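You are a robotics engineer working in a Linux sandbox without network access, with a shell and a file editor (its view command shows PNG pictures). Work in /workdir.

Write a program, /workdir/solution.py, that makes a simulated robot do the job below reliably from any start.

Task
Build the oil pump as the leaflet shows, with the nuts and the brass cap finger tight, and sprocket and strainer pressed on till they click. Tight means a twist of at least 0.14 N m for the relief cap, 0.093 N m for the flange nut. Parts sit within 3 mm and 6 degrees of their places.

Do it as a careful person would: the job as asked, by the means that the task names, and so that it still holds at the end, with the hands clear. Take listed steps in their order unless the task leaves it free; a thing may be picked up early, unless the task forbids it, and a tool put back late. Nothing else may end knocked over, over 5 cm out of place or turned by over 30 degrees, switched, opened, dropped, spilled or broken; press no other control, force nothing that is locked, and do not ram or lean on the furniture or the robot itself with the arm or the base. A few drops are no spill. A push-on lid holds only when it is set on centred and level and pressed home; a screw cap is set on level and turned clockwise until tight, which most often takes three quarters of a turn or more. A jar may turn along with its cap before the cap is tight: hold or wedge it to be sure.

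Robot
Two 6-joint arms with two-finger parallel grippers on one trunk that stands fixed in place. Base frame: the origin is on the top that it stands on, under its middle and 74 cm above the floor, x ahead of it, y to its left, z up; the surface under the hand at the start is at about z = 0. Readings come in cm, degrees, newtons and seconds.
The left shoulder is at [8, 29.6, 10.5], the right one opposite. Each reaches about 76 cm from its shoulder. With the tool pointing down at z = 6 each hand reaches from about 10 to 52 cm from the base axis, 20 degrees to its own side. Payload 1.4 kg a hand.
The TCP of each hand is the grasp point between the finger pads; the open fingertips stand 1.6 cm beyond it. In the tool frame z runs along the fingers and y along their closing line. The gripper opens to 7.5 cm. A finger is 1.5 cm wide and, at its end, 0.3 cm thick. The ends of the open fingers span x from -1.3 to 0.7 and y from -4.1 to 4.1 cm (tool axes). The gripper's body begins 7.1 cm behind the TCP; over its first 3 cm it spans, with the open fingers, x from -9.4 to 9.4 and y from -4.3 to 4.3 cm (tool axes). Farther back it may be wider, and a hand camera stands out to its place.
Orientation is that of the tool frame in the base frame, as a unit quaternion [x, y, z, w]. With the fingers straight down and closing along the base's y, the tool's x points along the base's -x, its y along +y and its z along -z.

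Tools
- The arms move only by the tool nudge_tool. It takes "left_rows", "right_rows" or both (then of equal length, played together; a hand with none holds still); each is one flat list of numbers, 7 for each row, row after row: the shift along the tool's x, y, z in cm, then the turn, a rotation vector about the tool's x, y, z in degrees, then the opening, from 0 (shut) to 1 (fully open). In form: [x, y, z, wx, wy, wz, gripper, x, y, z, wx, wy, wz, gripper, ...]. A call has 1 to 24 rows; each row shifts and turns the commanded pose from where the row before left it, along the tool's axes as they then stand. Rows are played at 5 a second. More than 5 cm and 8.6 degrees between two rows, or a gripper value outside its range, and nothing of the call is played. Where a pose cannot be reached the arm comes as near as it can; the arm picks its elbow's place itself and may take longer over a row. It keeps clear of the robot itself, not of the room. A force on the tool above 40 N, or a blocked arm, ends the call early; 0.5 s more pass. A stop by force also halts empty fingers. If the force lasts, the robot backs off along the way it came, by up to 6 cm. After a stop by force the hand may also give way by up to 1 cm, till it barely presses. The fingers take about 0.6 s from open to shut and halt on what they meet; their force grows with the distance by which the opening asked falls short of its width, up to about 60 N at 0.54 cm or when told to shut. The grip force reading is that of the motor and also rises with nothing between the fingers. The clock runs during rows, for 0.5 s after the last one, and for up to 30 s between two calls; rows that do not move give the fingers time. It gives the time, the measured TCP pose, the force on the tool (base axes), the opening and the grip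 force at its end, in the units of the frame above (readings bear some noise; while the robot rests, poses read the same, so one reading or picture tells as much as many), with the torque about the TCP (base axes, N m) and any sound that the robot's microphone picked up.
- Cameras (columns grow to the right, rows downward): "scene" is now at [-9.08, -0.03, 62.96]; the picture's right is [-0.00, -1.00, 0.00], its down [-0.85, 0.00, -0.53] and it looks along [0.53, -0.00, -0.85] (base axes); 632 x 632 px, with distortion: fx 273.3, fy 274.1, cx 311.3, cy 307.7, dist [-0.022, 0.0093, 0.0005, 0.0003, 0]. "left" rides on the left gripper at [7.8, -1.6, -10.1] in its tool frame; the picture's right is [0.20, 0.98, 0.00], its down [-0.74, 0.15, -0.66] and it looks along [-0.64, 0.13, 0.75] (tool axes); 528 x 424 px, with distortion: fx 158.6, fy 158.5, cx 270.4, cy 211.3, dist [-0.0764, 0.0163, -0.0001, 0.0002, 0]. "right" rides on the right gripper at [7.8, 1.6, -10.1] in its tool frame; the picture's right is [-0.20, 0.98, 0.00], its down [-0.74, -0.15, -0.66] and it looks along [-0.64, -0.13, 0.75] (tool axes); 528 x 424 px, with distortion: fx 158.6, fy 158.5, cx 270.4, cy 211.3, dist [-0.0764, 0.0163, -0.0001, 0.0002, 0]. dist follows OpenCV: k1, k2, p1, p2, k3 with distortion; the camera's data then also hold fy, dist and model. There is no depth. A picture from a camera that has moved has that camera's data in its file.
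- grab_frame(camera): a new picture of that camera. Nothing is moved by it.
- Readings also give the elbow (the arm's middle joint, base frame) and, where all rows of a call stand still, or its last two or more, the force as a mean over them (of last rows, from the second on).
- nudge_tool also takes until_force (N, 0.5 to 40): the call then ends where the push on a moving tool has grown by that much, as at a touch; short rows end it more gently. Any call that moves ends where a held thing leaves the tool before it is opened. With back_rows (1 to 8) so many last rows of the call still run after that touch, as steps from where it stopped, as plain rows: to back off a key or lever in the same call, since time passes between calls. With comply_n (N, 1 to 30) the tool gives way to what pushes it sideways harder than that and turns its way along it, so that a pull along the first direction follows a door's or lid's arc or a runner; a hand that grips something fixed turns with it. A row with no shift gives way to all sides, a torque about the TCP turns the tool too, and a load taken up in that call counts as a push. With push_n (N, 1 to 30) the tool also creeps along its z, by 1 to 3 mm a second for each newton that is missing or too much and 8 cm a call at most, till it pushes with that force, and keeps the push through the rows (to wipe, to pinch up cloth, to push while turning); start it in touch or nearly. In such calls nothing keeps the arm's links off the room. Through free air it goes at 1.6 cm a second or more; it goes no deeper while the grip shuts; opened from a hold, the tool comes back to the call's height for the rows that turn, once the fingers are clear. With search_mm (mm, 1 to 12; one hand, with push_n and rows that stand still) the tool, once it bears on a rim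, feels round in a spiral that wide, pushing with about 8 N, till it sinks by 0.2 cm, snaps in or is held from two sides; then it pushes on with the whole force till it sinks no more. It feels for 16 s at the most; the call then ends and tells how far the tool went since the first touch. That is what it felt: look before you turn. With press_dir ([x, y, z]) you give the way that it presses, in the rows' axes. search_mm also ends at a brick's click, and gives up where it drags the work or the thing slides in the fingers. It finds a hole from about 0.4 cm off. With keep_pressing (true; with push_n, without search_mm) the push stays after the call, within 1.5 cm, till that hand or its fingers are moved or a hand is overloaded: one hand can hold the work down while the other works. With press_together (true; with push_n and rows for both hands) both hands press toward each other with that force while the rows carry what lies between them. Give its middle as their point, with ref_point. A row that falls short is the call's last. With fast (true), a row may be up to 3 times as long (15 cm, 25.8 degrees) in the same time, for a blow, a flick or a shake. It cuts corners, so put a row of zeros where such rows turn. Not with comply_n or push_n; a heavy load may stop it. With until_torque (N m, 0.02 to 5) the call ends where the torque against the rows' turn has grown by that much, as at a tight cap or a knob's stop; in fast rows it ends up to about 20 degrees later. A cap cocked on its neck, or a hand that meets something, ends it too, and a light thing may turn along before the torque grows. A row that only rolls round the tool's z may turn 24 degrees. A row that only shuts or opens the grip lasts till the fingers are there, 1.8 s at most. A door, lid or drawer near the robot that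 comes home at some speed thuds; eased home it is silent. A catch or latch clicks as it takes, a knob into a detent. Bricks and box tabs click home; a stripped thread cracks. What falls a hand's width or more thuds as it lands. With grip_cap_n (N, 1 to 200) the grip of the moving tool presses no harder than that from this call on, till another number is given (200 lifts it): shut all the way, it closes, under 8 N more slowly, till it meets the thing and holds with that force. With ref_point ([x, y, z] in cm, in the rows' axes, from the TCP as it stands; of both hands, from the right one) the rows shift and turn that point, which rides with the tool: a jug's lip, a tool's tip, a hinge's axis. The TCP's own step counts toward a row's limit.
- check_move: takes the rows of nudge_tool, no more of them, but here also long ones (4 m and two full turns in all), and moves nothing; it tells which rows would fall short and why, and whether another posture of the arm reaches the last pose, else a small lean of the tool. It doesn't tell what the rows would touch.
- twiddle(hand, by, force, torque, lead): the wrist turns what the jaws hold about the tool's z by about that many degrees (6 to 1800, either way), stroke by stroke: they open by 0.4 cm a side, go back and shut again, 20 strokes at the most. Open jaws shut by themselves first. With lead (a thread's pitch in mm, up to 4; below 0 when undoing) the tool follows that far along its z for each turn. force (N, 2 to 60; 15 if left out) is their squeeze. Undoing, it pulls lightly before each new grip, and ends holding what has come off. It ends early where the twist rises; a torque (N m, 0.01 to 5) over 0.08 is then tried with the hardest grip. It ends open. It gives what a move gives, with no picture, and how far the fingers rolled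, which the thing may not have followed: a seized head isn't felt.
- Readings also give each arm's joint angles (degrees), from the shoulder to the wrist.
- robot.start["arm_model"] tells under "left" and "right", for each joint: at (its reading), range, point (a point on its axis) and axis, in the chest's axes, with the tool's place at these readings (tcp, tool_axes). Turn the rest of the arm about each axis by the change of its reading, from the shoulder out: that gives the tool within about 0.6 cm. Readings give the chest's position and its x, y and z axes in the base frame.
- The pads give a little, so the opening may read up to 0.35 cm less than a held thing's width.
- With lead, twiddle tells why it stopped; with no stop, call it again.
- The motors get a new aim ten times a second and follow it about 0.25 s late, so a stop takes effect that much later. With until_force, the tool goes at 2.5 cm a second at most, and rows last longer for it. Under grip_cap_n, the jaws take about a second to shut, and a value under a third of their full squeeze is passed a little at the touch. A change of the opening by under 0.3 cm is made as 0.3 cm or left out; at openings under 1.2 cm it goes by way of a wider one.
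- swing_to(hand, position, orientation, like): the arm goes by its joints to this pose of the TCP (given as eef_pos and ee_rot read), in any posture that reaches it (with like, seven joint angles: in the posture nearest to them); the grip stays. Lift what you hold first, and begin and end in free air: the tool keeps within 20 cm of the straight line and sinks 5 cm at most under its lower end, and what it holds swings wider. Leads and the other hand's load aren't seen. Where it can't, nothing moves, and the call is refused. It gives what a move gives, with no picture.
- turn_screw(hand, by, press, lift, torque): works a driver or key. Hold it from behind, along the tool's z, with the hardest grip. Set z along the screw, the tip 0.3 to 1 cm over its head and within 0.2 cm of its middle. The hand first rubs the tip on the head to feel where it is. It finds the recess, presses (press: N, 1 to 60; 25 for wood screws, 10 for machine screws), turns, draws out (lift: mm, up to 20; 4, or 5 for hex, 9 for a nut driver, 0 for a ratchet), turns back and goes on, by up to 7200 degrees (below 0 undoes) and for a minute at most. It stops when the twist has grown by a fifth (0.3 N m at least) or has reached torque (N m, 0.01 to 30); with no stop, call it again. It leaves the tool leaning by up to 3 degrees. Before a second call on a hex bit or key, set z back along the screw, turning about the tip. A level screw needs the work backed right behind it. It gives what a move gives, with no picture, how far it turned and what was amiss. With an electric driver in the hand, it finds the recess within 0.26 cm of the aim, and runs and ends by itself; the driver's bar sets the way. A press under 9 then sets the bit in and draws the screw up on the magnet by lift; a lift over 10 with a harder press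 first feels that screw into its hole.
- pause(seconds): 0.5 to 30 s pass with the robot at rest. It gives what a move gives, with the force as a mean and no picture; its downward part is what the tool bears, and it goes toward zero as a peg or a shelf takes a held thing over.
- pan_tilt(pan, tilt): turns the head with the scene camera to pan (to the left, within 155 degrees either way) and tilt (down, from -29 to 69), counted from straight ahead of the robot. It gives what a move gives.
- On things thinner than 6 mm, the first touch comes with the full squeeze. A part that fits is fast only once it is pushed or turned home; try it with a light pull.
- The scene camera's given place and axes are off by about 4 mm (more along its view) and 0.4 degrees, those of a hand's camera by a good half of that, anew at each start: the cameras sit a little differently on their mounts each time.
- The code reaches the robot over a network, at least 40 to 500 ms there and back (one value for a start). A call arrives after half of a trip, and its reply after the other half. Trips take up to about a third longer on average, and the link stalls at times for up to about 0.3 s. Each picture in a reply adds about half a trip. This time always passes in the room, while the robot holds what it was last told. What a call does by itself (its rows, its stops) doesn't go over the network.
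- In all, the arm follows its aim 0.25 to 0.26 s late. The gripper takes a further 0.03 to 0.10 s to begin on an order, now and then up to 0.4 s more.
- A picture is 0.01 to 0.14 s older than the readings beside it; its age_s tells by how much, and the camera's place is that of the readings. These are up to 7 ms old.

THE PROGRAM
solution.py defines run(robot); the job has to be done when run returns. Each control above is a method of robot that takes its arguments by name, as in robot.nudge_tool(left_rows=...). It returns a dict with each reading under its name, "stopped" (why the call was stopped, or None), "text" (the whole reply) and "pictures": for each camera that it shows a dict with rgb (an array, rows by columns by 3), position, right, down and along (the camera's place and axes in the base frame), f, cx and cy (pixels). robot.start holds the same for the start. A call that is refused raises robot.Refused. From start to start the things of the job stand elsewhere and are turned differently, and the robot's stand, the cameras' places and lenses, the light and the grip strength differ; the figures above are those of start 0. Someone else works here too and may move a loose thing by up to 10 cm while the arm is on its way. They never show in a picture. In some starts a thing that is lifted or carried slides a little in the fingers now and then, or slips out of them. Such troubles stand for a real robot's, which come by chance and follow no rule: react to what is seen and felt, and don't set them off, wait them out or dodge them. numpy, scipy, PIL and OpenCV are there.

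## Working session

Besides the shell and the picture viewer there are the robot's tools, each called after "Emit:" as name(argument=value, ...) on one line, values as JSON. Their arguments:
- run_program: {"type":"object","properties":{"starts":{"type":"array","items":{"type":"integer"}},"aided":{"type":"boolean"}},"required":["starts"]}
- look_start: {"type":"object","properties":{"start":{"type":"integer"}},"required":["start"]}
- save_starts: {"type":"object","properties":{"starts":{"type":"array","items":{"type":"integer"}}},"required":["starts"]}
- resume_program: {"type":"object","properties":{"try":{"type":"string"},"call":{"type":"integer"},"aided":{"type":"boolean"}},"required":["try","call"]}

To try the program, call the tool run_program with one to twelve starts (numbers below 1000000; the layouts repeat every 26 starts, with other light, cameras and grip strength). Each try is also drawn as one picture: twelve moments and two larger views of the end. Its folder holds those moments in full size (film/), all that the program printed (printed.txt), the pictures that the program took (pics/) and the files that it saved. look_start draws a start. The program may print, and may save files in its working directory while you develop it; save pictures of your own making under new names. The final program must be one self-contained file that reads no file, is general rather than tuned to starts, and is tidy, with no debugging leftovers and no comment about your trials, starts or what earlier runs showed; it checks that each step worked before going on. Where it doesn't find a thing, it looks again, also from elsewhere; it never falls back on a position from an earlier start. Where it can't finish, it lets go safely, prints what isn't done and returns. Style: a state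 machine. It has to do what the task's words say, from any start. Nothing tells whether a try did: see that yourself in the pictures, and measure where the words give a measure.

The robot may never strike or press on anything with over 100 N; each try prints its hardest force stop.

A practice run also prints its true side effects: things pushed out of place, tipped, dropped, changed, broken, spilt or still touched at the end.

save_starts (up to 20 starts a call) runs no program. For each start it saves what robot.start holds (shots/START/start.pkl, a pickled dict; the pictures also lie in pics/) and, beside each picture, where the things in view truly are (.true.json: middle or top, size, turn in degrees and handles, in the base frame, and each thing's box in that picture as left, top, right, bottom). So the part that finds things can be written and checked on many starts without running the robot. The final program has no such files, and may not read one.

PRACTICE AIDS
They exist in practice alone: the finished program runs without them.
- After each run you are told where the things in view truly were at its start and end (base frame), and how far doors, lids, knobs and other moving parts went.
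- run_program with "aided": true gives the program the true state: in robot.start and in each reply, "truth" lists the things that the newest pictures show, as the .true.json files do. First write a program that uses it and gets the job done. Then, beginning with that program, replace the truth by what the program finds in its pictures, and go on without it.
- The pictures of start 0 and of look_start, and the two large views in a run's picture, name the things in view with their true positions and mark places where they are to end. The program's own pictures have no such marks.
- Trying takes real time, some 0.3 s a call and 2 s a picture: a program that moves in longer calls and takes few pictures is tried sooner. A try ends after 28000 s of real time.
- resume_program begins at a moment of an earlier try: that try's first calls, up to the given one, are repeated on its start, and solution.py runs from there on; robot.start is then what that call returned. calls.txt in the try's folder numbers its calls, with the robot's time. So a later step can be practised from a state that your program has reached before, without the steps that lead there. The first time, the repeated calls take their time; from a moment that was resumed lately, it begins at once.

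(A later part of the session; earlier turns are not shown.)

```bash
cd /workdir && cat src/p4_view.py src/p5_find.py
```

```text
# ---------------------------------------------------------------------------
# Pictures, and fitting shapes to the edges in them
# ---------------------------------------------------------------------------

EDGE_CONTRAST = 5.0
DIRECTIONS = 12


class View:
    """A picture with its camera; pose takes the camera's frame to the base frame."""

    def __init__(self, picture):
        self.rgb = np.asarray(picture["rgb"])
        self.image = cv2.GaussianBlur(self.rgb.astype(np.float32), (0, 0), 0.6)
        self.image *= np.clip(150 / np.percentile(self.image[:len(self.image) * 3 // 5], 70), 0.8, 1.8)
        self.focal = np.array([picture["f"], picture.get("fy", picture["f"])])
        self.centre = np.array([picture["cx"], picture["cy"]]) - 0.5
        self.lens = np.array(picture.get("dist", np.zeros(5)), float)
        axes = np.column_stack([picture["right"], picture["down"], picture["along"]])
        self.pose = shift(picture["position"])
        self.pose[:3, :3] = Rotation.from_matrix(axes).as_matrix()
        self.usable = np.zeros(self.rgb.shape[:2], np.uint8)
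        self.usable[3:-3, 3:-3] = 1

    @property
    def eye(self):
        return self.pose[:3, 3]

    def project(self, points):
        local = (np.asarray(points, float) - self.eye) @ self.pose[:3, :3]
        depth = np.maximum(local[..., 2], 1e-3)
        x, y = (np.clip(local[..., k] / depth, -4, 4) for k in (0, 1))
        k1, k2, p1, p2, k3 = self.lens
        r2 = x * x + y * y
        gain = 1 + r2 * (k1 + r2 * (k2 + r2 * k3))
        bent = np.stack([x * gain + 2 * p1 * x * y + p2 * (r2 + 2 * x * x),
                         y * gain + p1 * (r2 + 2 * y * y) + 2 * p2 * x * y], -1)
        return bent * self.focal + self.centre

    def rays(self, pixels):
        flat = ((np.asarray(pixels, float) - self.centre) / self.focal).reshape(-1, 1, 2)
        flat = cv2.undistortPointsIter(flat, np.eye(3), self.lens, None, None, (cv2.TERM_CRITERIA_COUNT, 30, 0))
        return unit(np.c_[flat[:, 0], np.ones(len(flat))]) @ self.pose[:3, :3].T

    def on_level(self, pixels, height):
        rays = self.rays(pixels)
        return self.eye + rays * ((height - self.eye[2]) / np.minimum(rays[:, 2:], -1e-3))

    def sample(self, pixels, image=None, smooth=cv2.INTER_LINEAR):
        """Values of an image at pixels, which are given as an array of two dimensions or three."""
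        image = self.image if image is None else image
        grid = np.asarray(pixels, np.float32)
        if grid.size == 0:
            return np.zeros(grid.shape[:-1] + image.shape[2:], image.dtype)
        values = cv2.remap(image, grid.reshape(len(grid), -1, 2), None, smooth)
        return values.reshape(grid.shape[:-1] + image.shape[2:])

    def shows(self, pixels):
        return self.sample(pixels, self.usable, cv2.INTER_NEAREST) > 0

    @cached_property
    def colours(self):
        """How much greyer (less green), warmer (red against blue) and lighter each pixel is than the bench."""
        red, green, blue = np.moveaxis(np.log(self.image + 6), -1, 0)
        colours = np.stack([(red + blue) / 2 - green, red - blue, green], -1)
        bench = (np.abs(colours[..., 0] + 0.14) < 0.06) & (np.abs(colours[..., 1]) < 0.35) & (green > 4.2)
        return colours - (np.median(colours[bench], 0) if bench.sum() > 2000 else np.float32((-0.13, 0, 4.9)))

    @cached_property
    def foreground(self):
        """For each pixel the colour of the part that it may show, or -1 for the bare bench."""
        soft = cv2.GaussianBlur(np.log(self.image + 25), (0, 0), 0.7)
        slope = np.hypot(*(contrast(cv2.Scharr(soft, -1, *order, scale=1 / 32)) for order in ((1, 0), (0, 1))))
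        edges = slope > 0.022 + 3 * np.percentile(slope[self.usable > 0], 25)
        greyer, warmer, lighter = np.moveaxis(cv2.GaussianBlur(self.colours, (0, 0), 1), -1, 0)
        marked = ~grown(~grown(edges, 2), 3) | (np.abs(greyer) > 0.065) | (np.abs(warmer) > 0.3) | (lighter < -1.1)
        holes, _ = ndimage.label(~marked)
        marked |= np.bincount(holes.ravel())[holes] < 150
        colour = np.where(warmer < 0.4, GREY, np.where(greyer > 0.3 * warmer, RED, BRASS))
        return np.where(marked, colour, -1)

    def polygons(self, solid, pose):
        """Convex polygons, in whole pixels, that together cover a solid."""
        pixels = np.round(self.project(apply(pose, np.vstack(solid.pieces)))).clip(-9999, 9999).astype(np.int32)
        return [cv2.convexHull(piece) for piece in np.split(pixels, np.cumsum([len(p) for p in solid.pieces[:-1]], dtype=int))]

    def covered_by(self, shapes):
        mask = np.zeros_like(self.usable)
        for solid, pose in shapes:
            if (apply(pose, solid.middle) - self.eye) @ self.pose[:3, 2] > 0:
                for polygon in self.polygons(solid, pose):
                    cv2.fillConvexPoly(mask, polygon, 1)
        return mask > 0

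    def leave_out(self, centres, radii):
        """Marks the pixels that some balls cover as not usable."""
        for centre, radius in zip(centres, radii):
            if (centre - self.eye) @ self.pose[:3, 2] > radius:
                rim = apply(shift(centre) @ turn(turn_between(UP, unit(centre - self.eye))),
                            np.c_[circle(1.1 * radius, corners=12), np.zeros(12)])
                cv2.fillConvexPoly(self.usable, cv2.convexHull(self.project(rim).clip(-9999, 9999).astype(np.int32)), 0)

    @cached_property
    def edge_distances(self):
        """For each of the directions, every pixel's distance from an edge whose normal points that way."""
        soft = cv2.GaussianBlur(self.image, (0, 0), 0.6)
        dx, dy = (cv2.Scharr(soft, -1, *order, scale=1 / 32) for order in ((1, 0), (0, 1)))
        xx, yy = contrast(dx) ** 2, contrast(dy) ** 2
        angle = np.arctan2(contrast(dx + dy) ** 2 - xx - yy, xx - yy) / 2
        size = np.sqrt(xx + yy) * 100
        edges = cv2.Canny((size * np.cos(angle)).astype(np.int16), (size * np.sin(angle)).astype(np.int16),
                          70 * EDGE_CONTRAST, 130 * EDGE_CONTRAST, L2gradient=True) > 0
        sector = angle / np.pi * DIRECTIONS
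        maps = [edges & (np.abs(wrap(sector - k, DIRECTIONS)) < 1.2) for k in range(DIRECTIONS)]
        maps = np.stack([cv2.distanceTransform((~m).astype(np.uint8), cv2.DIST_L2, 3) for m in maps])
        return np.minimum(maps, 100)


class Outline:
    """The edges of a solid as one view should show them."""

    def __init__(self, view, solid, pose, others=()):
        index = solid.edges_seen_from(apply(inverse(pose), view.eye))
        self.whole = len(index)
        index = index[view.shows(view.project(apply(pose, solid.points[index])))]
        for other, other_pose in others:
            back = inverse(other_pose)
            index = index[~other.hides(apply(back @ pose, solid.points[index]), apply(back, view.eye))]
        self.view, self.index = view, index
        self.points, self.along, self.dark_on_left = solid.points[index], solid.along[index], solid.dark_on_left[index]

    def place(self, pose):
        """The points in the base frame, their pixels, and the edges' directions and normals there."""
        points = apply(pose, self.points)
        pixels = self.view.project(points)
        along = unit(self.view.project(points + 0.02 * self.along @ pose[:3, :3].T) - pixels)
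        return points, pixels, along, along[:, ::-1] * (1, -1)

    def measure(self, pose, reach):
        """Looks across each edge for the picture's edge.

        Gives the points, the pixels that each moves across its edge per cm, the way
        to the edge in pixels, and a weight that is zero where there is none.
        """
        points, pixels, along, normals = self.place(pose)
        offsets = np.arange(-reach - 1.5, reach + 1.51, 0.5)
        lines = pixels[:, None] + offsets[:, None] * normals[:, None]
        profile = sum(self.view.sample(lines + side * along[:, None], smooth=cv2.INTER_CUBIC)
                      for side in (-0.8, 0, 0.8)) / 3
        change = profile[:, 2:] - profile[:, :-2]
        slope = contrast(change) * self.view.shows(lines[:, 1:-1])
        before, here, after = slope[:, :-2], slope[:, 1:-1], slope[:, 2:]
        strength = here ** 2 / (here ** 2 + EDGE_CONTRAST ** 2)
        peaks = (here > before) & (here >= after) & (before > 0) & (after > 0)
        peaks[self.dark_on_left] &= change[self.dark_on_left, 1:-1].sum(-1) < 0
        merit = peaks * strength * here ** 0.3 * np.exp(-0.7 * (offsets[2:-2] / reach) ** 2)
        best = np.arange(len(points)), merit.argmax(1)
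        bend = np.minimum(before[best] - 2 * here[best] + after[best], -1e-6)
        way = offsets[2:-2][best[1]] + 0.25 * np.clip((before[best] - after[best]) / bend, -1, 1)
        gain = np.stack([np.sum((self.view.project(points + step) - pixels) * normals, 1) / 0.01
                         for step in np.eye(3) * 0.01], 1)
        return points, gain, way, strength[best] * peaks[best]


def contrast(change):
    """The size of a colour difference, with hue counted more than brightness."""
    grey = change.mean(-1)
    return np.sqrt(grey ** 2 + 2.0 * np.sum((change - grey[..., None]) ** 2, -1))


def grown(mask, pixels):
    return cv2.dilate(mask.astype(np.uint8), np.ones((2 * pixels + 1,) * 2, np.uint8)) > 0


def covariance(doubt):
    return np.asarray(doubt, float) if np.ndim(doubt) == 2 else np.diag(np.square(doubt))


@dataclass
class Fit:
    pose: np.ndarray
    support: float
    count: int
    doubt: np.ndarray


def fit(solid, pose, views, doubt, pivot=None, others=(), reaches=(4, 3, 2, 1.5, 1.5), expected=None):
    """Moves a solid (or one for each view) till its edges lie on those of the views.

    doubt tells how far it may be off the expected pose: along the axes of pivot in cm,
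    then about them in degrees, or as a covariance. support is the share of its edges found.
    """
    shapes = solid if isinstance(solid, list) else [solid] * len(views)
    expected = pose if expected is None else expected
    pivot = shift(expected[:3, 3]) if pivot is None else pivot
    back = inverse(pivot)
    stiffness = np.linalg.inv(covariance(doubt))
    information, support, count = stiffness, 0.0, 0
    for round_, reach in enumerate(reaches):
        if round_ % 2 == 0:
            outlines = [Outline(view, shape, pose, others) for view, shape in zip(views, shapes)]
            outlines = [outline for outline in outlines if len(outline.points) > 3]
        if not outlines:
            return Fit(pose, 0.0, 0, covariance(doubt))
        measured = [outline.measure(pose, reach) for outline in outlines]
        points, gain, way, weight = (np.concatenate(column) for column in zip(*measured))
        gain = gain @ pivot[:3, :3]
        slopes = np.c_[gain, np.radians(np.cross(apply(back, points), gain))]
        strayed = back @ pose @ inverse(expected) @ pivot
        strayed = np.r_[strayed[:3, 3], turn_of(strayed)]
        step = np.zeros(6)
        for scale in np.array([1.0, 0.6, 0.4, 0.3, 0.3]) * reach:
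            trust = weight / (1 + ((way - slopes @ step) / scale) ** 2) ** 2 / max(1.0, reach / 2) ** 2
            information = slopes.T @ (slopes * trust[:, None]) + stiffness
            step = np.linalg.solve(information, slopes.T @ (trust * way) - stiffness @ strayed)
        pose = pivot @ shift(step[:3]) @ turn(step[3:]) @ back @ pose
        support, count = float(np.mean(weight * np.exp(-((way - slopes @ step) / 0.9) ** 2))), len(way)
    return Fit(pose, support, count, np.linalg.inv(information))


def search(solid, pose, view, doubt, pivot=None, others=(), tries=3000, keep=4):
    """The few distinct poses, within about twice the doubt, whose edges lie nearest to those of the view."""
    outline = Outline(view, solid, pose, others)
    if len(outline.points) < 4:
        return [pose]
    random = np.random.default_rng(0)
    pivot = shift(pose[:3, 3]) if pivot is None else pivot
    local = inverse(pivot) @ pose
    some = random.permutation(len(outline.points))[:120]
    ends = apply(local, np.r_[outline.points[some], outline.points[some] + 0.05 * outline.along[some]])
    limit = np.array(view.usable.shape[::-1]) - 1

    def distances(steps):
        turns = pivot[:3, :3] @ Rotation.from_rotvec(steps[:, 3:], degrees=True).as_matrix()
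        placed = ends @ turns.transpose(0, 2, 1) + apply(pivot, steps[:, :3])[:, None]
        pixels, ahead = np.split(view.project(placed), 2, axis=1)
        along = ahead - pixels
        sector = np.round(np.arctan2(-along[..., 0], along[..., 1]) / np.pi * DIRECTIONS).astype(int)
        cell = np.clip(np.round(pixels).astype(int), 0, limit)
        return pixels, view.edge_distances[sector % DIRECTIONS, cell[..., 1], cell[..., 0]]

    scale = np.linalg.cholesky(covariance(doubt)).T
    steps = random.normal(size=(tries, 6)) @ scale
    pixels, gaps = distances(steps)
    scatter = float(np.median(np.linalg.norm(pixels - pixels.mean(0), axis=-1)))
    for share, survivors in ((0.3, 30), (0.15, 16), (0.07, 8), (0.0, keep)):
        tolerance = max(1.2, share * scatter)
        merit = np.mean(1 / (1 + (gaps / tolerance) ** 2), 1)
        best = []
        while len(best) < survivors and merit.max() > 0:
            best.append(merit.argmax())
            merit[np.abs(pixels[:, :12] - pixels[best[-1], :12]).mean((1, 2)) < max(1.0, tolerance / 3)] = 0
        steps = steps[best]
        if share:
            brood = np.repeat(steps, tries // 3 // len(steps), 0)
            steps = np.r_[steps, brood + random.normal(size=brood.shape) @ scale * share]
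            pixels, gaps = distances(steps)
    return [pivot @ shift(step[:3]) @ turn(step[3:]) @ local for step in steps]
# ---------------------------------------------------------------------------
# Finding things in pictures
# ---------------------------------------------------------------------------

CLOSE_RANGE = 30.0
DBG = []


def patches(mask, least):
    """The outlines, in pixels, of the connected patches of a mask."""
    outlines, _ = cv2.findContours(mask.astype(np.uint8), cv2.RETR_LIST, cv2.CHAIN_APPROX_NONE)
    return [outline[:, 0] for outline in outlines if -cv2.contourArea(outline, oriented=True) > least]


def best_fit(solid, poses, view, doubt, pivot=None, others=(), tries=3000):
    """The best fit of a solid near any of some poses."""
    fits = [fit(solid, start, [view], doubt, pivot, others, expected=pose)
            for pose in poses for start in search(solid, pose, view, doubt, pivot, others, tries, 1 + tries // 1000)]
    return max(fits, key=lambda found: found.support, default=None)


def find_body(view):
    """The pump body's fit, starting from its blue plate, which may show in two pieces."""
    pieces = [view.on_level(outline, PLATE_TOP)[:, :2].astype(np.float32)
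              for outline in patches(view.colours[..., 1] < -0.5, 30)]
    plates = []
    for pair in itertools.combinations_with_replacement([p for p in pieces if np.abs(p).max() < 90], 2):
        middle, sides, angle = cv2.minAreaRect(np.vstack(pair))
        plate = shift(*middle, 0) @ turn_z(angle + 90 * (sides[0] < sides[1]))
        plates.append((length(np.subtract((max(sides), min(sides)), PLATE_SIZE)), plate))
    poses = [plate @ turn_z(angle) @ shift(-PLATE_MIDDLE[0], -PLATE_MIDDLE[1], 0)
             for misfit, plate in sorted(plates, key=lambda entry: entry[0])[:2] if misfit < 4 for angle in (0, 180)]
    found = best_fit(BODY, poses, view, (0.8, 0.8, 0.01, 0.01, 0.01, 4))
    return found if found and found.support > 0.5 else None


def resting_pivot(solid, pose):
    """A level frame in the middle of a part; if the part lies, x runs along it."""
    return shift(apply(pose, solid.middle)) @ turn_z(bearing(pose[:3, 2]))


def resting_doubt(pose, place, heading):
    lies = 20 < tilt_of(pose) < 160
    return (place, place, 0.12, 3 if lies else 0.7, 3 if lies else 0.7, heading)


def landed(view, pixel, kind, pose, shapes):
    """A resting pose, moved along the line of sight through a pixel onto whatever is there."""
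    height = apply(pose, kind.solid.middle)[2]
    feet = view.on_level([pixel], np.arange(6.0, -0.01, -0.1)[:, None] + height) - height * UP
    borne = np.any([solid.contains(apply(inverse(place), feet - 0.06 * UP)) for solid, place in shapes], 0)
    return shift(feet[np.argmax(borne | (feet[:, 2] < 0.05))]) @ pose


def match_silhouette(view, solid, pose, evidence):
    """The greatest sum of the evidence under a solid's silhouette, and the shift in pixels that gives it."""
    polygons = view.polygons(solid, pose)
    left, top, wide, high = cv2.boundingRect(np.vstack(polygons))
    template = np.zeros((high, wide), np.float32)
    for polygon in polygons:
        cv2.fillConvexPoly(template, polygon - (left, top), 1)
    patch, corner = evidence
    spare = np.clip((np.array(patch.shape) - template.shape) // 2 - np.array(patch.shape) // 6, 0, None)
    patch = patch[spare[0]:len(patch) - spare[0], spare[1]:patch.shape[1] - spare[1]]
    if high > patch.shape[0] or wide > patch.shape[1]:
        return 0.0, np.zeros(2)
    _, best, _, place = cv2.minMaxLoc(cv2.matchTemplate(patch, template, cv2.TM_CCORR))
    return best, corner + spare[::-1] + place - (left, top)


def identify(view, blob, unseen, kinds, shapes):
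    """The part that best explains a blob of pixels, and the support for it."""
    left, top, wide, high = cv2.boundingRect(blob.astype(np.uint8))
    centre, size = np.array([left + wide // 2, top + high // 2]), max(wide, high) * 3 // 2 + 6
    guesses = []
    for kind in kinds:
        own = view.foreground == kind.colour
        if np.sum(own & blob) < 0.2 * blob.sum():
            continue
        votes = np.where(own & blob, 1, np.where(unseen | (view.foreground >= 0), -0.1, -1)).astype(np.float32)
        evidence = cv2.getRectSubPix(votes, (2 * size + 1,) * 2, centre.astype(float)), centre - size
        for poses in kind.resting_poses:
            poses = landed(view, centre, kind, poses[0], ()) @ inverse(poses[0]) @ poses
            matches = [(*match_silhouette(view, kind.solid, pose, evidence), kind, pose) for pose in poses]
            guesses += sorted(matches, key=lambda match: -match[0])[:2]
    guesses.sort(key=lambda guess: -guess[0])
    best = 0.0, None, 0.0
    for score, offset, kind, pose in guesses[:14]:
        if score > 0.7 * guesses[0][0] > 0:
            pose = landed(view, centre + offset, kind, shift(-apply(pose, kind.solid.middle) * (1, 1, 0)) @ pose, shapes)
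            found = best_fit(kind.solid, [pose], view, resting_doubt(pose, 0.25, 7), resting_pivot(kind.solid, pose),
                             shapes, 1000)
            DBG.append((kind.name, round(float(tilt_of(pose))), round(score / guesses[0][0], 2), round(found.support, 2), found.count))
            if found.support * score ** 0.5 > best[0]:
                best = found.support * score ** 0.5, Thing(kind.solid, found.pose, kind), found.support
    return best[1:]


def blobs(view, mask, nearest, farthest):
    """Yields the blobs of a mask that have the size of parts, the largest first, each with its place."""
    _, labels, stats, centres = cv2.connectedComponentsWithStats(mask.astype(np.uint8))
    for label in 1 + np.argsort(-stats[1:, cv2.CC_STAT_AREA]):
        place = view.on_level([centres[label]], 1.0)[0]
        distance, depth = length(place - view.eye), (place - view.eye) @ view.pose[:3, 2]
        area = stats[label, cv2.CC_STAT_AREA] * depth ** 3 / distance / np.prod(view.focal)
        if nearest < distance < farthest and 1.2 < area < 200:
            yield labels == label, place


def find_parts(view, shapes, kinds):
    """The parts that a close view shows apart from the known shapes, and the places of blobs that fit none."""
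    shapes, parts, puzzles = list(shapes), [], []
    unseen = grown(view.covered_by(shapes) | (view.usable == 0), 2)
    unexplained = (view.foreground >= 0) & ~unseen
    while True:
        blob, place = next(blobs(view, grown(~grown(~unexplained, 1), 1), 0, CLOSE_RANGE), (None, None))
        if blob is None:
            return parts, puzzles
        DBG.append(place)
        part, support = identify(view, blob, unseen, kinds, shapes)
        covered = blob & grown(view.covered_by([(part.solid, part.pose)] if support > 0.4 else []), 3)
        if covered.any():
            part.support = support
            parts.append(part)
            shapes.append((part.solid, part.pose))
            unseen |= covered
        else:
            puzzles.append(place)
        unexplained &= ~(covered if covered.any() else blob)
```

```bash
cd /workdir && cat src/p6_arm.py src/p7_bench.py src/p8_plan.py
```

```text
# ---------------------------------------------------------------------------
# An arm. Its readings come from its motors, so it learns how far the hand lies
# off them from the pictures that its camera takes of the pump body.
# ---------------------------------------------------------------------------

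class Setback(Exception):
    """A step did not work out."""


ROW_SHIFT, ROW_TURN, ROWS_IN_CALL = 4.0, 8.0, 24
HAND_MIDDLE = (-4.4, 0.0, -11.0)
SAG = np.array([0, 0.011, 0, 0.038, 0.06, 0])
SLACK = np.array([0.12, 0, 0, 0, 0.03, 0.065])
JOINT_STIFFNESS = np.radians([80, 80, 80, 10, 10, 10])
# The errors: of the six joints' zeros, of the root's place and tilt, and of the hand in the present posture.
ZEROS, ROOT, POSTURE = slice(0, 6), slice(6, 11), slice(11, 17)
ERROR_MEAN = np.r_[np.zeros(6), 0, 0, -0.35, 0, -0.8, np.zeros(6)]
ERROR_SPREAD = np.r_[1.2, 0.6, 0.9, 2.0, 1.8, 2.6, 1.0, 0.6, 0.2, 0.25, 0.3, 0.05, 0.05, 0.05, 0.2, 0.2, 0.2]


class Arm:
    def __init__(self, robot, readings, name):
        self.robot, self.readings, self.name, self.side = robot, readings, name, SIDE[name]
        self.mount = camera_mount(self.side)
        self.errors, self.doubt = ERROR_MEAN.copy(), covariance(ERROR_SPREAD)
        self.slack = np.zeros(6)
        self.aim = self.joints
        self.opening = FULL_OPENING
        self.load = None

    @property
    def joints(self):
        tool = shift(self.readings[self.name + "_eef_pos"])
        tool[:3, :3] = Rotation.from_quat(self.readings[self.name + "_ee_rot"]).as_matrix()
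        solved = joints_for(self.side, tool)
        read = np.delete(self.readings[self.name + "_joint angles"], 2)
        return solved if np.abs(solved - read).max() < 3 else read

    @property
    def width(self):
        return self.readings[self.name + "_grip_width"]

    @property
    def pose(self):
        return self.pose_at(self.joints + self.slack)

    @property
    def goal(self):
        return self.pose_at(self.aim + self.slack)

    @property
    def is_parked(self):
        return length(self.aim - PARKED) < 1

    def _frames(self, errors):
        root = errors[ROOT]
        return (shift(root[:3]) @ turn_about(arm_root(self.side), (*root[3:], 0)),
                shift(errors[POSTURE][:3]) @ turn(errors[POSTURE][3:]))

    def _sag(self, joints):
        return -SAG * joint_motions(self.side, joints, HAND_MIDDLE)[..., 2]

    def pose_at(self, joints, errors=None):
        """Where the tool truly is at these motor angles."""
        errors = self.errors if errors is None else errors
        root, hand = self._frames(errors)
        return root @ link_frames(self.side, joints + errors[ZEROS] + self._sag(joints))[6] @ hand

    def joints_at(self, pose):
        """The motor angles that truly bring the tool to a pose, or to each of many."""
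        root, hand = self._frames(self.errors)
        joints = joints_for(self.side, inverse(root) @ pose @ inverse(hand)) - self.errors[ZEROS]
        return joints - self._sag(joints)

    def balls_at(self, joints, opening, load=None):
        carried = np.zeros((0, 4)) if load is None else load.balls()
        centres, radii = arm_balls(self.side, joints + self.errors[ZEROS] + self._sag(joints), opening, carried)
        return apply(self._frames(self.errors)[0], centres), radii

    def follow(self, waypoints, pace=ROW_SHIFT, **options):
        """Moves through motor angles, by at most pace cm a row."""
        path = [self.aim]
        for waypoint in np.clip(waypoints, JOINT_LEAST, JOINT_MOST):
            if np.isnan(waypoint).any():
                raise Setback(f"the {self.name} arm is too short")
            poses = link_frames(self.side, np.linspace(path[-1], waypoint, 9))[6]
            steps = inverse(poses[:-1]) @ poses[1:]
            size = max(np.linalg.norm(steps[:, :3, 3], axis=1).max() / pace,
                       np.linalg.norm(turn_of(steps), axis=1).max() / (ROW_TURN * (3 if "fast" in options else 1)))
            path.extend(np.linspace(path[-1], waypoint, int(8 * size) + 2)[1:])
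        for first in range(0, len(path) - 1, ROWS_IN_CALL):
            self._play(np.array(path[first:first + ROWS_IN_CALL + 1]), options)

    def _play(self, path, options):
        poses = link_frames(self.side, path)[6]
        steps = inverse(poses[:-1]) @ poses[1:]
        rows = np.c_[steps[:, :3, 3], turn_of(steps), np.full(len(steps), self.opening / FULL_OPENING)]
        before = self.joints
        reply = self.robot.nudge_tool(**{self.name + "_rows": rows.ravel().tolist()}, **options)
        self.readings.update(reply)
        after = self.joints
        passed = np.where(np.abs(path[1:] - path[-1]) > 0.6, path[1:], after)
        for change in np.diff(np.vstack([before, passed, after]), axis=0):
            self.slack = np.clip(self.slack - change, -SLACK, SLACK)
        self._forget_posture(np.abs(after - before).sum())
        self.aim = after if reply["stopped"] else path[-1]
        if reply["stopped"]:
            raise Setback(f"the {self.name} arm was stopped: {reply['stopped']}")

    def _forget_posture(self, travel):
        kept = np.ones(len(self.errors))
        kept[POSTURE] = math.exp(-0.1 - travel / 60)
        self.errors = self.errors * kept
        self.doubt = self.doubt * np.outer(kept, kept) + covariance(ERROR_SPREAD * np.sqrt(1 - kept ** 2))

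    def move(self, *poses, pace=ROW_SHIFT, **options):
        """Moves the tool's goal through poses along straight lines."""
        line = [self.goal]
        for pose in poses:
            start, step = line[-1], difference(line[-1], pose)
            number = int(max(length(step[:3]) / pace, length(step[3:]) / (3 * ROW_TURN)) * 1.03) + 1
            line += [moved(start, step * (k + 1) / number) for k in range(number)]
        self.follow(self.joints_at(np.array(line[1:])) - self.slack, pace, **options)

    def settle(self, pose, within=0.05, tries=5, point=(0, 0, 0)):
        """Corrects for the joints' friction till a point of the tool is where the pose puts it."""
        for _ in range(tries):
            miss = apply(pose, point) - apply(self.pose, point)
            if length(miss * (1, 1, 0.5)) < within and length(difference(self.pose, pose)[3:]) < 1.0:
                return
            wanted = self.joints_at(pose)
            needed = wanted - self.joints - self.slack
            wanted += np.where(np.abs(needed) > 0.04, np.sign(needed) * SLACK, -self.slack)
            lag = self.aim - self.joints
            self.follow([wanted + np.clip(np.where((lag * needed < 0) & (np.abs(needed) > 0.1), 0, lag), -2, 2)])

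    def bear_down(self, point, force):
        """Aims the motors so that a point of the tool, which rests on something, presses straight down."""
        joints = self.joints
        torques = -force * joint_motions(self.side, joints, point)[:, 2] / 100
        self.follow([joints + torques / JOINT_STIFFNESS], 0.6)

    def set_opening(self, opening, **options):
        self.opening = float(np.clip(opening, 0, FULL_OPENING))
        self.follow([self.aim], **options)

    def _picture(self):
        view = View(self.robot.grab_frame(camera=self.name)["pictures"][self.name])
        view.pose = self.mount
        view.usable[int(view.centre[1] + 0.3 * view.focal[1]):] = 0
        return view

    def look(self):
        """A picture from the hand's camera, with the hand's own parts left out."""
        view = self._picture()
        for layer, _ in fingers(round(self.width, 1)).layers:
            corners = np.vstack(layer.rings())
            if layer.low == FINGER[0][0]:
                corners = np.r_[corners, corners - (0, 0, 1.7)]
            cv2.fillConvexPoly(view.usable, cv2.convexHull(np.round(view.project(corners)).astype(np.int32)), 0)
        view.usable = cv2.erode(view.usable, np.ones((3, 3), np.uint8))
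        view.pose = self.pose @ self.mount
        return view

    def find_camera(self):
        """Finds how the camera sits on the hand from pictures of the fingers."""
        views, shapes = [], []
        for opening in (FULL_OPENING, 1.2, 3.4):
            self.set_opening(opening)
            views.append(self._picture())
            shapes.append(fingers(round(self.width, 2)))
        found = fit(shapes, np.eye(4), views, (0.17, 0.17, 0.17, 0.12, 0.12, 0.12), shift(views[0].eye),
                    reaches=(6, 5, 3, 2, 1.5, 1.5))
        if found.support > 0.4:
            self.mount = inverse(found.pose) @ self.mount

    def take_bearings(self, view, body, others=()):
        """Learns from where the pump body shows in a fresh view, and corrects the view's pose."""
        joints, tool = self.joints + self.slack, self.pose

        def seeming(pose):
            strayed = inverse(body) @ pose
            return np.r_[strayed[:3, 3], turn_of(strayed)]

        slopes = np.column_stack([seeming(tool @ inverse(self.pose_at(joints, self.errors + 0.01 * nudge)) @ body) / 0.01
                                  for nudge in np.eye(len(self.errors))])
        doubt = slopes @ self.doubt @ slopes.T
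        found = fit(BODY, body, [view], doubt, body, others)
        if found.support < 0.62 or np.trace(doubt[:3, :3]) > 0.1:
            found = max(found, best_fit(BODY, [body], view, doubt, body, others), key=lambda one: one.support)
        if found.support < 0.5 or found.count < 80:
            return False
        gain = self.doubt @ slopes.T @ np.linalg.inv(doubt)
        self.errors = self.errors + gain @ seeming(found.pose)
        self.doubt = self.doubt - gain @ (doubt - found.doubt) @ gain.T
        self.errors += gain @ (seeming(found.pose) - seeming(tool @ inverse(self.pose) @ body))
        view.pose = self.pose @ self.mount
        return True
# ---------------------------------------------------------------------------
# The bench: what stands on it, and ways for the arms between those things
# ---------------------------------------------------------------------------

ROOM_ON_THE_WAY = 1.5
CRUISING_HEIGHT = 6.0


class Bench:
    def __init__(self, arms):
        self.arms = arms
        self.things = [Thing(POLE, np.eye(4))]
        self.feet = [Thing(ARM_FOOT, shift(arm_root(arm.side) * (1, 1, 0))) for arm in arms]

    def shapes(self, *but):
        return [(thing.solid, thing.pose) for thing in self.things if thing not in but]

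    def clearance(self, arm, joints, opening, load=None, ignore=()):
        """How near the arm comes to anything at each of some sets of motor angles, up to a few cm."""
        centres, radii = arm.balls_at(np.atleast_2d(joints), opening, load)
        radii = np.broadcast_to(radii, centres.shape[:-1])
        gaps = np.minimum(centres[..., 2] - radii, 3.0)
        upper_arm = unit(centres[:, 1:2] - centres[:, :1])
        from_upper_arm = np.linalg.norm(np.cross(centres - centres[:, :1], upper_arm), axis=-1) - radii - 4.5
        gaps[:, LINK_BALLS:] = np.minimum(gaps, from_upper_arm)[:, LINK_BALLS:]
        for thing in self.things + self.feet:
            near = np.linalg.norm(centres - thing.middle, axis=-1) - radii < thing.solid.radius + 3.0
            near[:, :UPPER_ARM_BALLS] &= thing not in self.feet
            if thing not in ignore and near.any():
                distance = thing.solid.distance(apply(inverse(thing.pose), centres[near]))
                gaps[near] = np.minimum(gaps[near], distance - radii[near])
        for other in self.arms:
            if other is not arm:
                places, sizes = other.balls_at(PARKED, FULL_OPENING)
                distance, nearest = cKDTree(places).query(centres, distance_upper_bound=14)
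                gaps = np.minimum(gaps, distance - np.r_[sizes, 0][nearest] - radii - 1.5)
        return gaps.min(1)

    def route(self, arm, goal):
        """Waypoints, as motor angles, for a way to the goal that passes over the parts and clear of everything."""
        ends, opening = np.array([arm.aim, goal]), arm.width if arm.load else max(arm.width, arm.opening)
        room_at_ends = self.clearance(arm, ends, opening, arm.load)
        tools = link_frames(arm.side, ends)[6]
        centres, radii = arm.balls_at(ends, opening, arm.load)
        climbs = np.maximum(CRUISING_HEIGHT - (centres[..., 2] - radii).min(1), 0)

        def is_clear(a, b, widening):
            path = np.linspace(a, b, int(np.abs(b - a) @ (1, 1, 1, 0.5, 0.4, 0.3) / 2.5) + 3)
            away = np.abs(path[:, None] - ends).max(-1)
            needed = np.minimum((room_at_ends - 0.15 + widening * away).min(1), ROOM_ON_THE_WAY)
            return np.all(self.clearance(arm, path, opening, arm.load) >= needed)

        def raised(end, rise, back):
            inward = unit((arm_root(arm.side) - tools[end, :3, 3]) * (1, 1, 0))
            for lean, more in itertools.product((0, 10, -10, 20, 35), (0, rise / 2)):
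                pose = moved(tools[end], np.r_[rise * UP + (back + more) * inward, lean * np.cross(UP, inward)])
                if ease(joints_for(arm.side, pose)) > 0:
                    return joints_for(arm.side, pose)
            return ends[end]

        def ways():
            if length((tools[1] - tools[0])[:2, 3]) < 4:
                yield []
            for rise, back in ((0, 0), (3, 0), (7, 0), (3, 4), (12, 0), (8, 8)):
                first, last = (raised(end, climbs[end] + rise, back) for end in (0, 1))
                yield [first, last]
                for share in (0.3, 0.6, 1.0):
                    inner = [joints + share * np.r_[0, (DRAWN_IN - joints)[1:5], 0] for joints in (first, last)]
                    yield from ([first, np.mean(inner, 0), last], [first, *inner, last])

        choices = sorted((np.array([ends[0], *way, goal]) for way in ways()),
                         key=lambda way: np.linalg.norm(np.diff(way, axis=0), axis=1).sum())
        for widening, way in itertools.product((0.1, 0.025), choices):
            if all(is_clear(a, b, widening) for a, b in zip(way, way[1:])):
                return [b for a, b in zip(way, way[1:]) if length(b - a) > 0] or [goal]
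        raise Setback(f"the {arm.name} arm has no free way")

    def travel(self, arm, goal):
        """Takes the arm to a pose or to motor angles, with the other one parked."""
        for other in self.arms:
            if other is not arm and not other.is_parked:
                other.follow(self.route(other, PARKED))
        joints = arm.joints_at(goal) if np.ndim(goal) == 2 else np.asarray(goal, float)
        if not ease(joints) > -1:
            raise Setback(f"the {arm.name} arm does not reach its goal")
        arm.follow(self.route(arm, joints), 2.5 if arm.load else ROW_SHIFT)
# ---------------------------------------------------------------------------
# Choosing a hand and a grip that serve both where a part lies and where it goes
# ---------------------------------------------------------------------------

STAND_OFF = 3.5
LEAST_EASE = 4.0
LOOK_AHEAD = 14


def pad_point(depth):
    return np.array([0.1 - 0.25 * depth, 0.0, 1.05 - depth])


def backed_off(tool, distance=STAND_OFF):
    return tool @ shift(0, 0, -distance)


@lru_cache(maxsize=None)
def grips(kind):
    """The tool's poses in a part's frame that grip it, with the width and the merit of each."""
    found = []
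    for hold, lean, depth in itertools.product(kind.holds, np.arange(-180, 180, 7.5), (0, 0.35, 0.8, 1.3)):
        tool = turn_y(-lean) @ POINTING_DOWN @ shift(-pad_point(depth))
        tools = shift(hold.offset, 0, hold.height) @ turn_z(np.array(kind.flats)) @ tool
        balls = np.vstack([finger_balls(hold.width + 0.2), hand_balls(0, hold.width)])
        way_in = backed_off(tools[0], np.linspace(0, STAND_OFF, 8))
        if np.all(kind.solid.distance(apply(way_in, balls[:, :3])) > balls[:, 3]):
            merit = hold.merit + 1.5 * min(depth, 0.8) - abs(lean - 8) / 12
            found += [(tool, hold.width, merit) for tool in tools]
    return tuple(np.array(column) for column in zip(*found))


def comfort(arm, *tools):
    """How well the arm takes up each of some tool poses, and further ones that go with them."""
    joints = arm.joints_at(tools[0])
    spare = ease(joints)
    for more in tools[1:]:
        able = spare > LEAST_EASE
        spare[able] = np.minimum(spare[able], ease(arm.joints_at(more[able])) + LEAST_EASE / 2)
    merit = np.minimum(spare, 15) / 8 - np.abs(joints[..., 4] - 90) / 25 - (joints[..., 5] / 80) ** 2
    return np.where(spare > LEAST_EASE, merit, -np.inf)


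@dataclass
class Grasp:
    arm: Arm
    tool: np.ndarray
    width: float
    opening: float
    target: np.ndarray
    merit: float


def free_opening(bench, arm, tool, width, thing):
    """The widest useful opening with which the hand can go in to a thing or out from it, or None."""
    way = arm.joints_at(backed_off(tool, np.linspace(0, STAND_OFF, 4)))
    for spare in (1.8, 1.1, 0.6):
        if all(bench.clearance(arm, way, width + extra, ignore=[thing]).min() > 0.05 for extra in (spare, 0)):
            return min(width + spare, FULL_OPENING)
    return None


def choose_grasp(bench, thing, targets, rise, arms):
    """The best grasp that takes a thing to one of the target poses from a height of rise, or None."""
    tools, widths, merits = grips(thing.kind)
    options = []
    for arm in arms:
        picks = thing.pose @ tools
        taking = merits + comfort(arm, picks, backed_off(picks), shift(0, 0, 2) @ picks)
        for width in np.unique(widths):
            some = np.flatnonzero(np.isfinite(taking) & (widths == width) & (picks[:, 2, 2] < -0.3))
            some = some[bench.clearance(arm, arm.joints_at(picks[some]), width + 0.6, ignore=[thing]) > 0.05]
            places = targets @ tools[some, None]
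            total = taking[some, None] + 1.5 * comfort(arm, places, shift(0, 0, rise) @ places, backed_off(places))
            order = np.argsort(-total, axis=None)[:np.isfinite(total).sum()]
            options += itertools.islice(
                (Grasp(arm, tools[some[g]], width, opening, targets[t], total[g, t])
                 for g, t in clear_ones(bench, arm, places, order, width + 0.6, thing)
                 for opening in [free_opening(bench, arm, picks[some[g]], width, thing)]
                 if opening and free_opening(bench, arm, places[g, t], width, thing)), 1)
    return max(options, key=lambda grasp: grasp.merit, default=None)


def clear_ones(bench, arm, tools, order, opening, thing):
    """Yields, in the given order, the indices of those tool poses at which the arm touches nothing."""
    for first in range(0, min(len(order), 6000), 150):
        index = np.unravel_index(order[first:first + 150], tools.shape[:-2])
        clear = bench.clearance(arm, arm.joints_at(tools[index]), opening, ignore=[thing]) > 0.05
        yield from np.transpose(index)[clear]


def viewpoints(bench, point, distance, arms, aside=0):
    """Yields arms and tool poses, the best first, whose camera looks at a point from a distance."""
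    turns, pitches = combinations(np.arange(-75, 76, 15), np.arange(-15, 56, 5))
    options = []
    for arm in arms:
        heading = bearing(point - arm_root(arm.side))
        tools = (shift(point) @ turn_z(heading + turns) @ turn_y(-pitches - LOOK_AHEAD) @ shift(0, 0, distance)
                 @ turn_y(LOOK_AHEAD) @ POINTING_DOWN @ shift(-arm.mount[:3, 3]))
        merits = comfort(arm, tools) - np.abs(turns - aside) / 20 - np.abs(pitches - 18) / 10 - arm.is_parked
        options += [(merit, arm, tool) for merit, tool in zip(merits, tools) if np.isfinite(merit)]
    for _, arm, tool in sorted(options, key=lambda option: -option[0]):
        if bench.clearance(arm, arm.joints_at(tool), FULL_OPENING)[0] > ROOM_ON_THE_WAY:
            yield arm, tool
```

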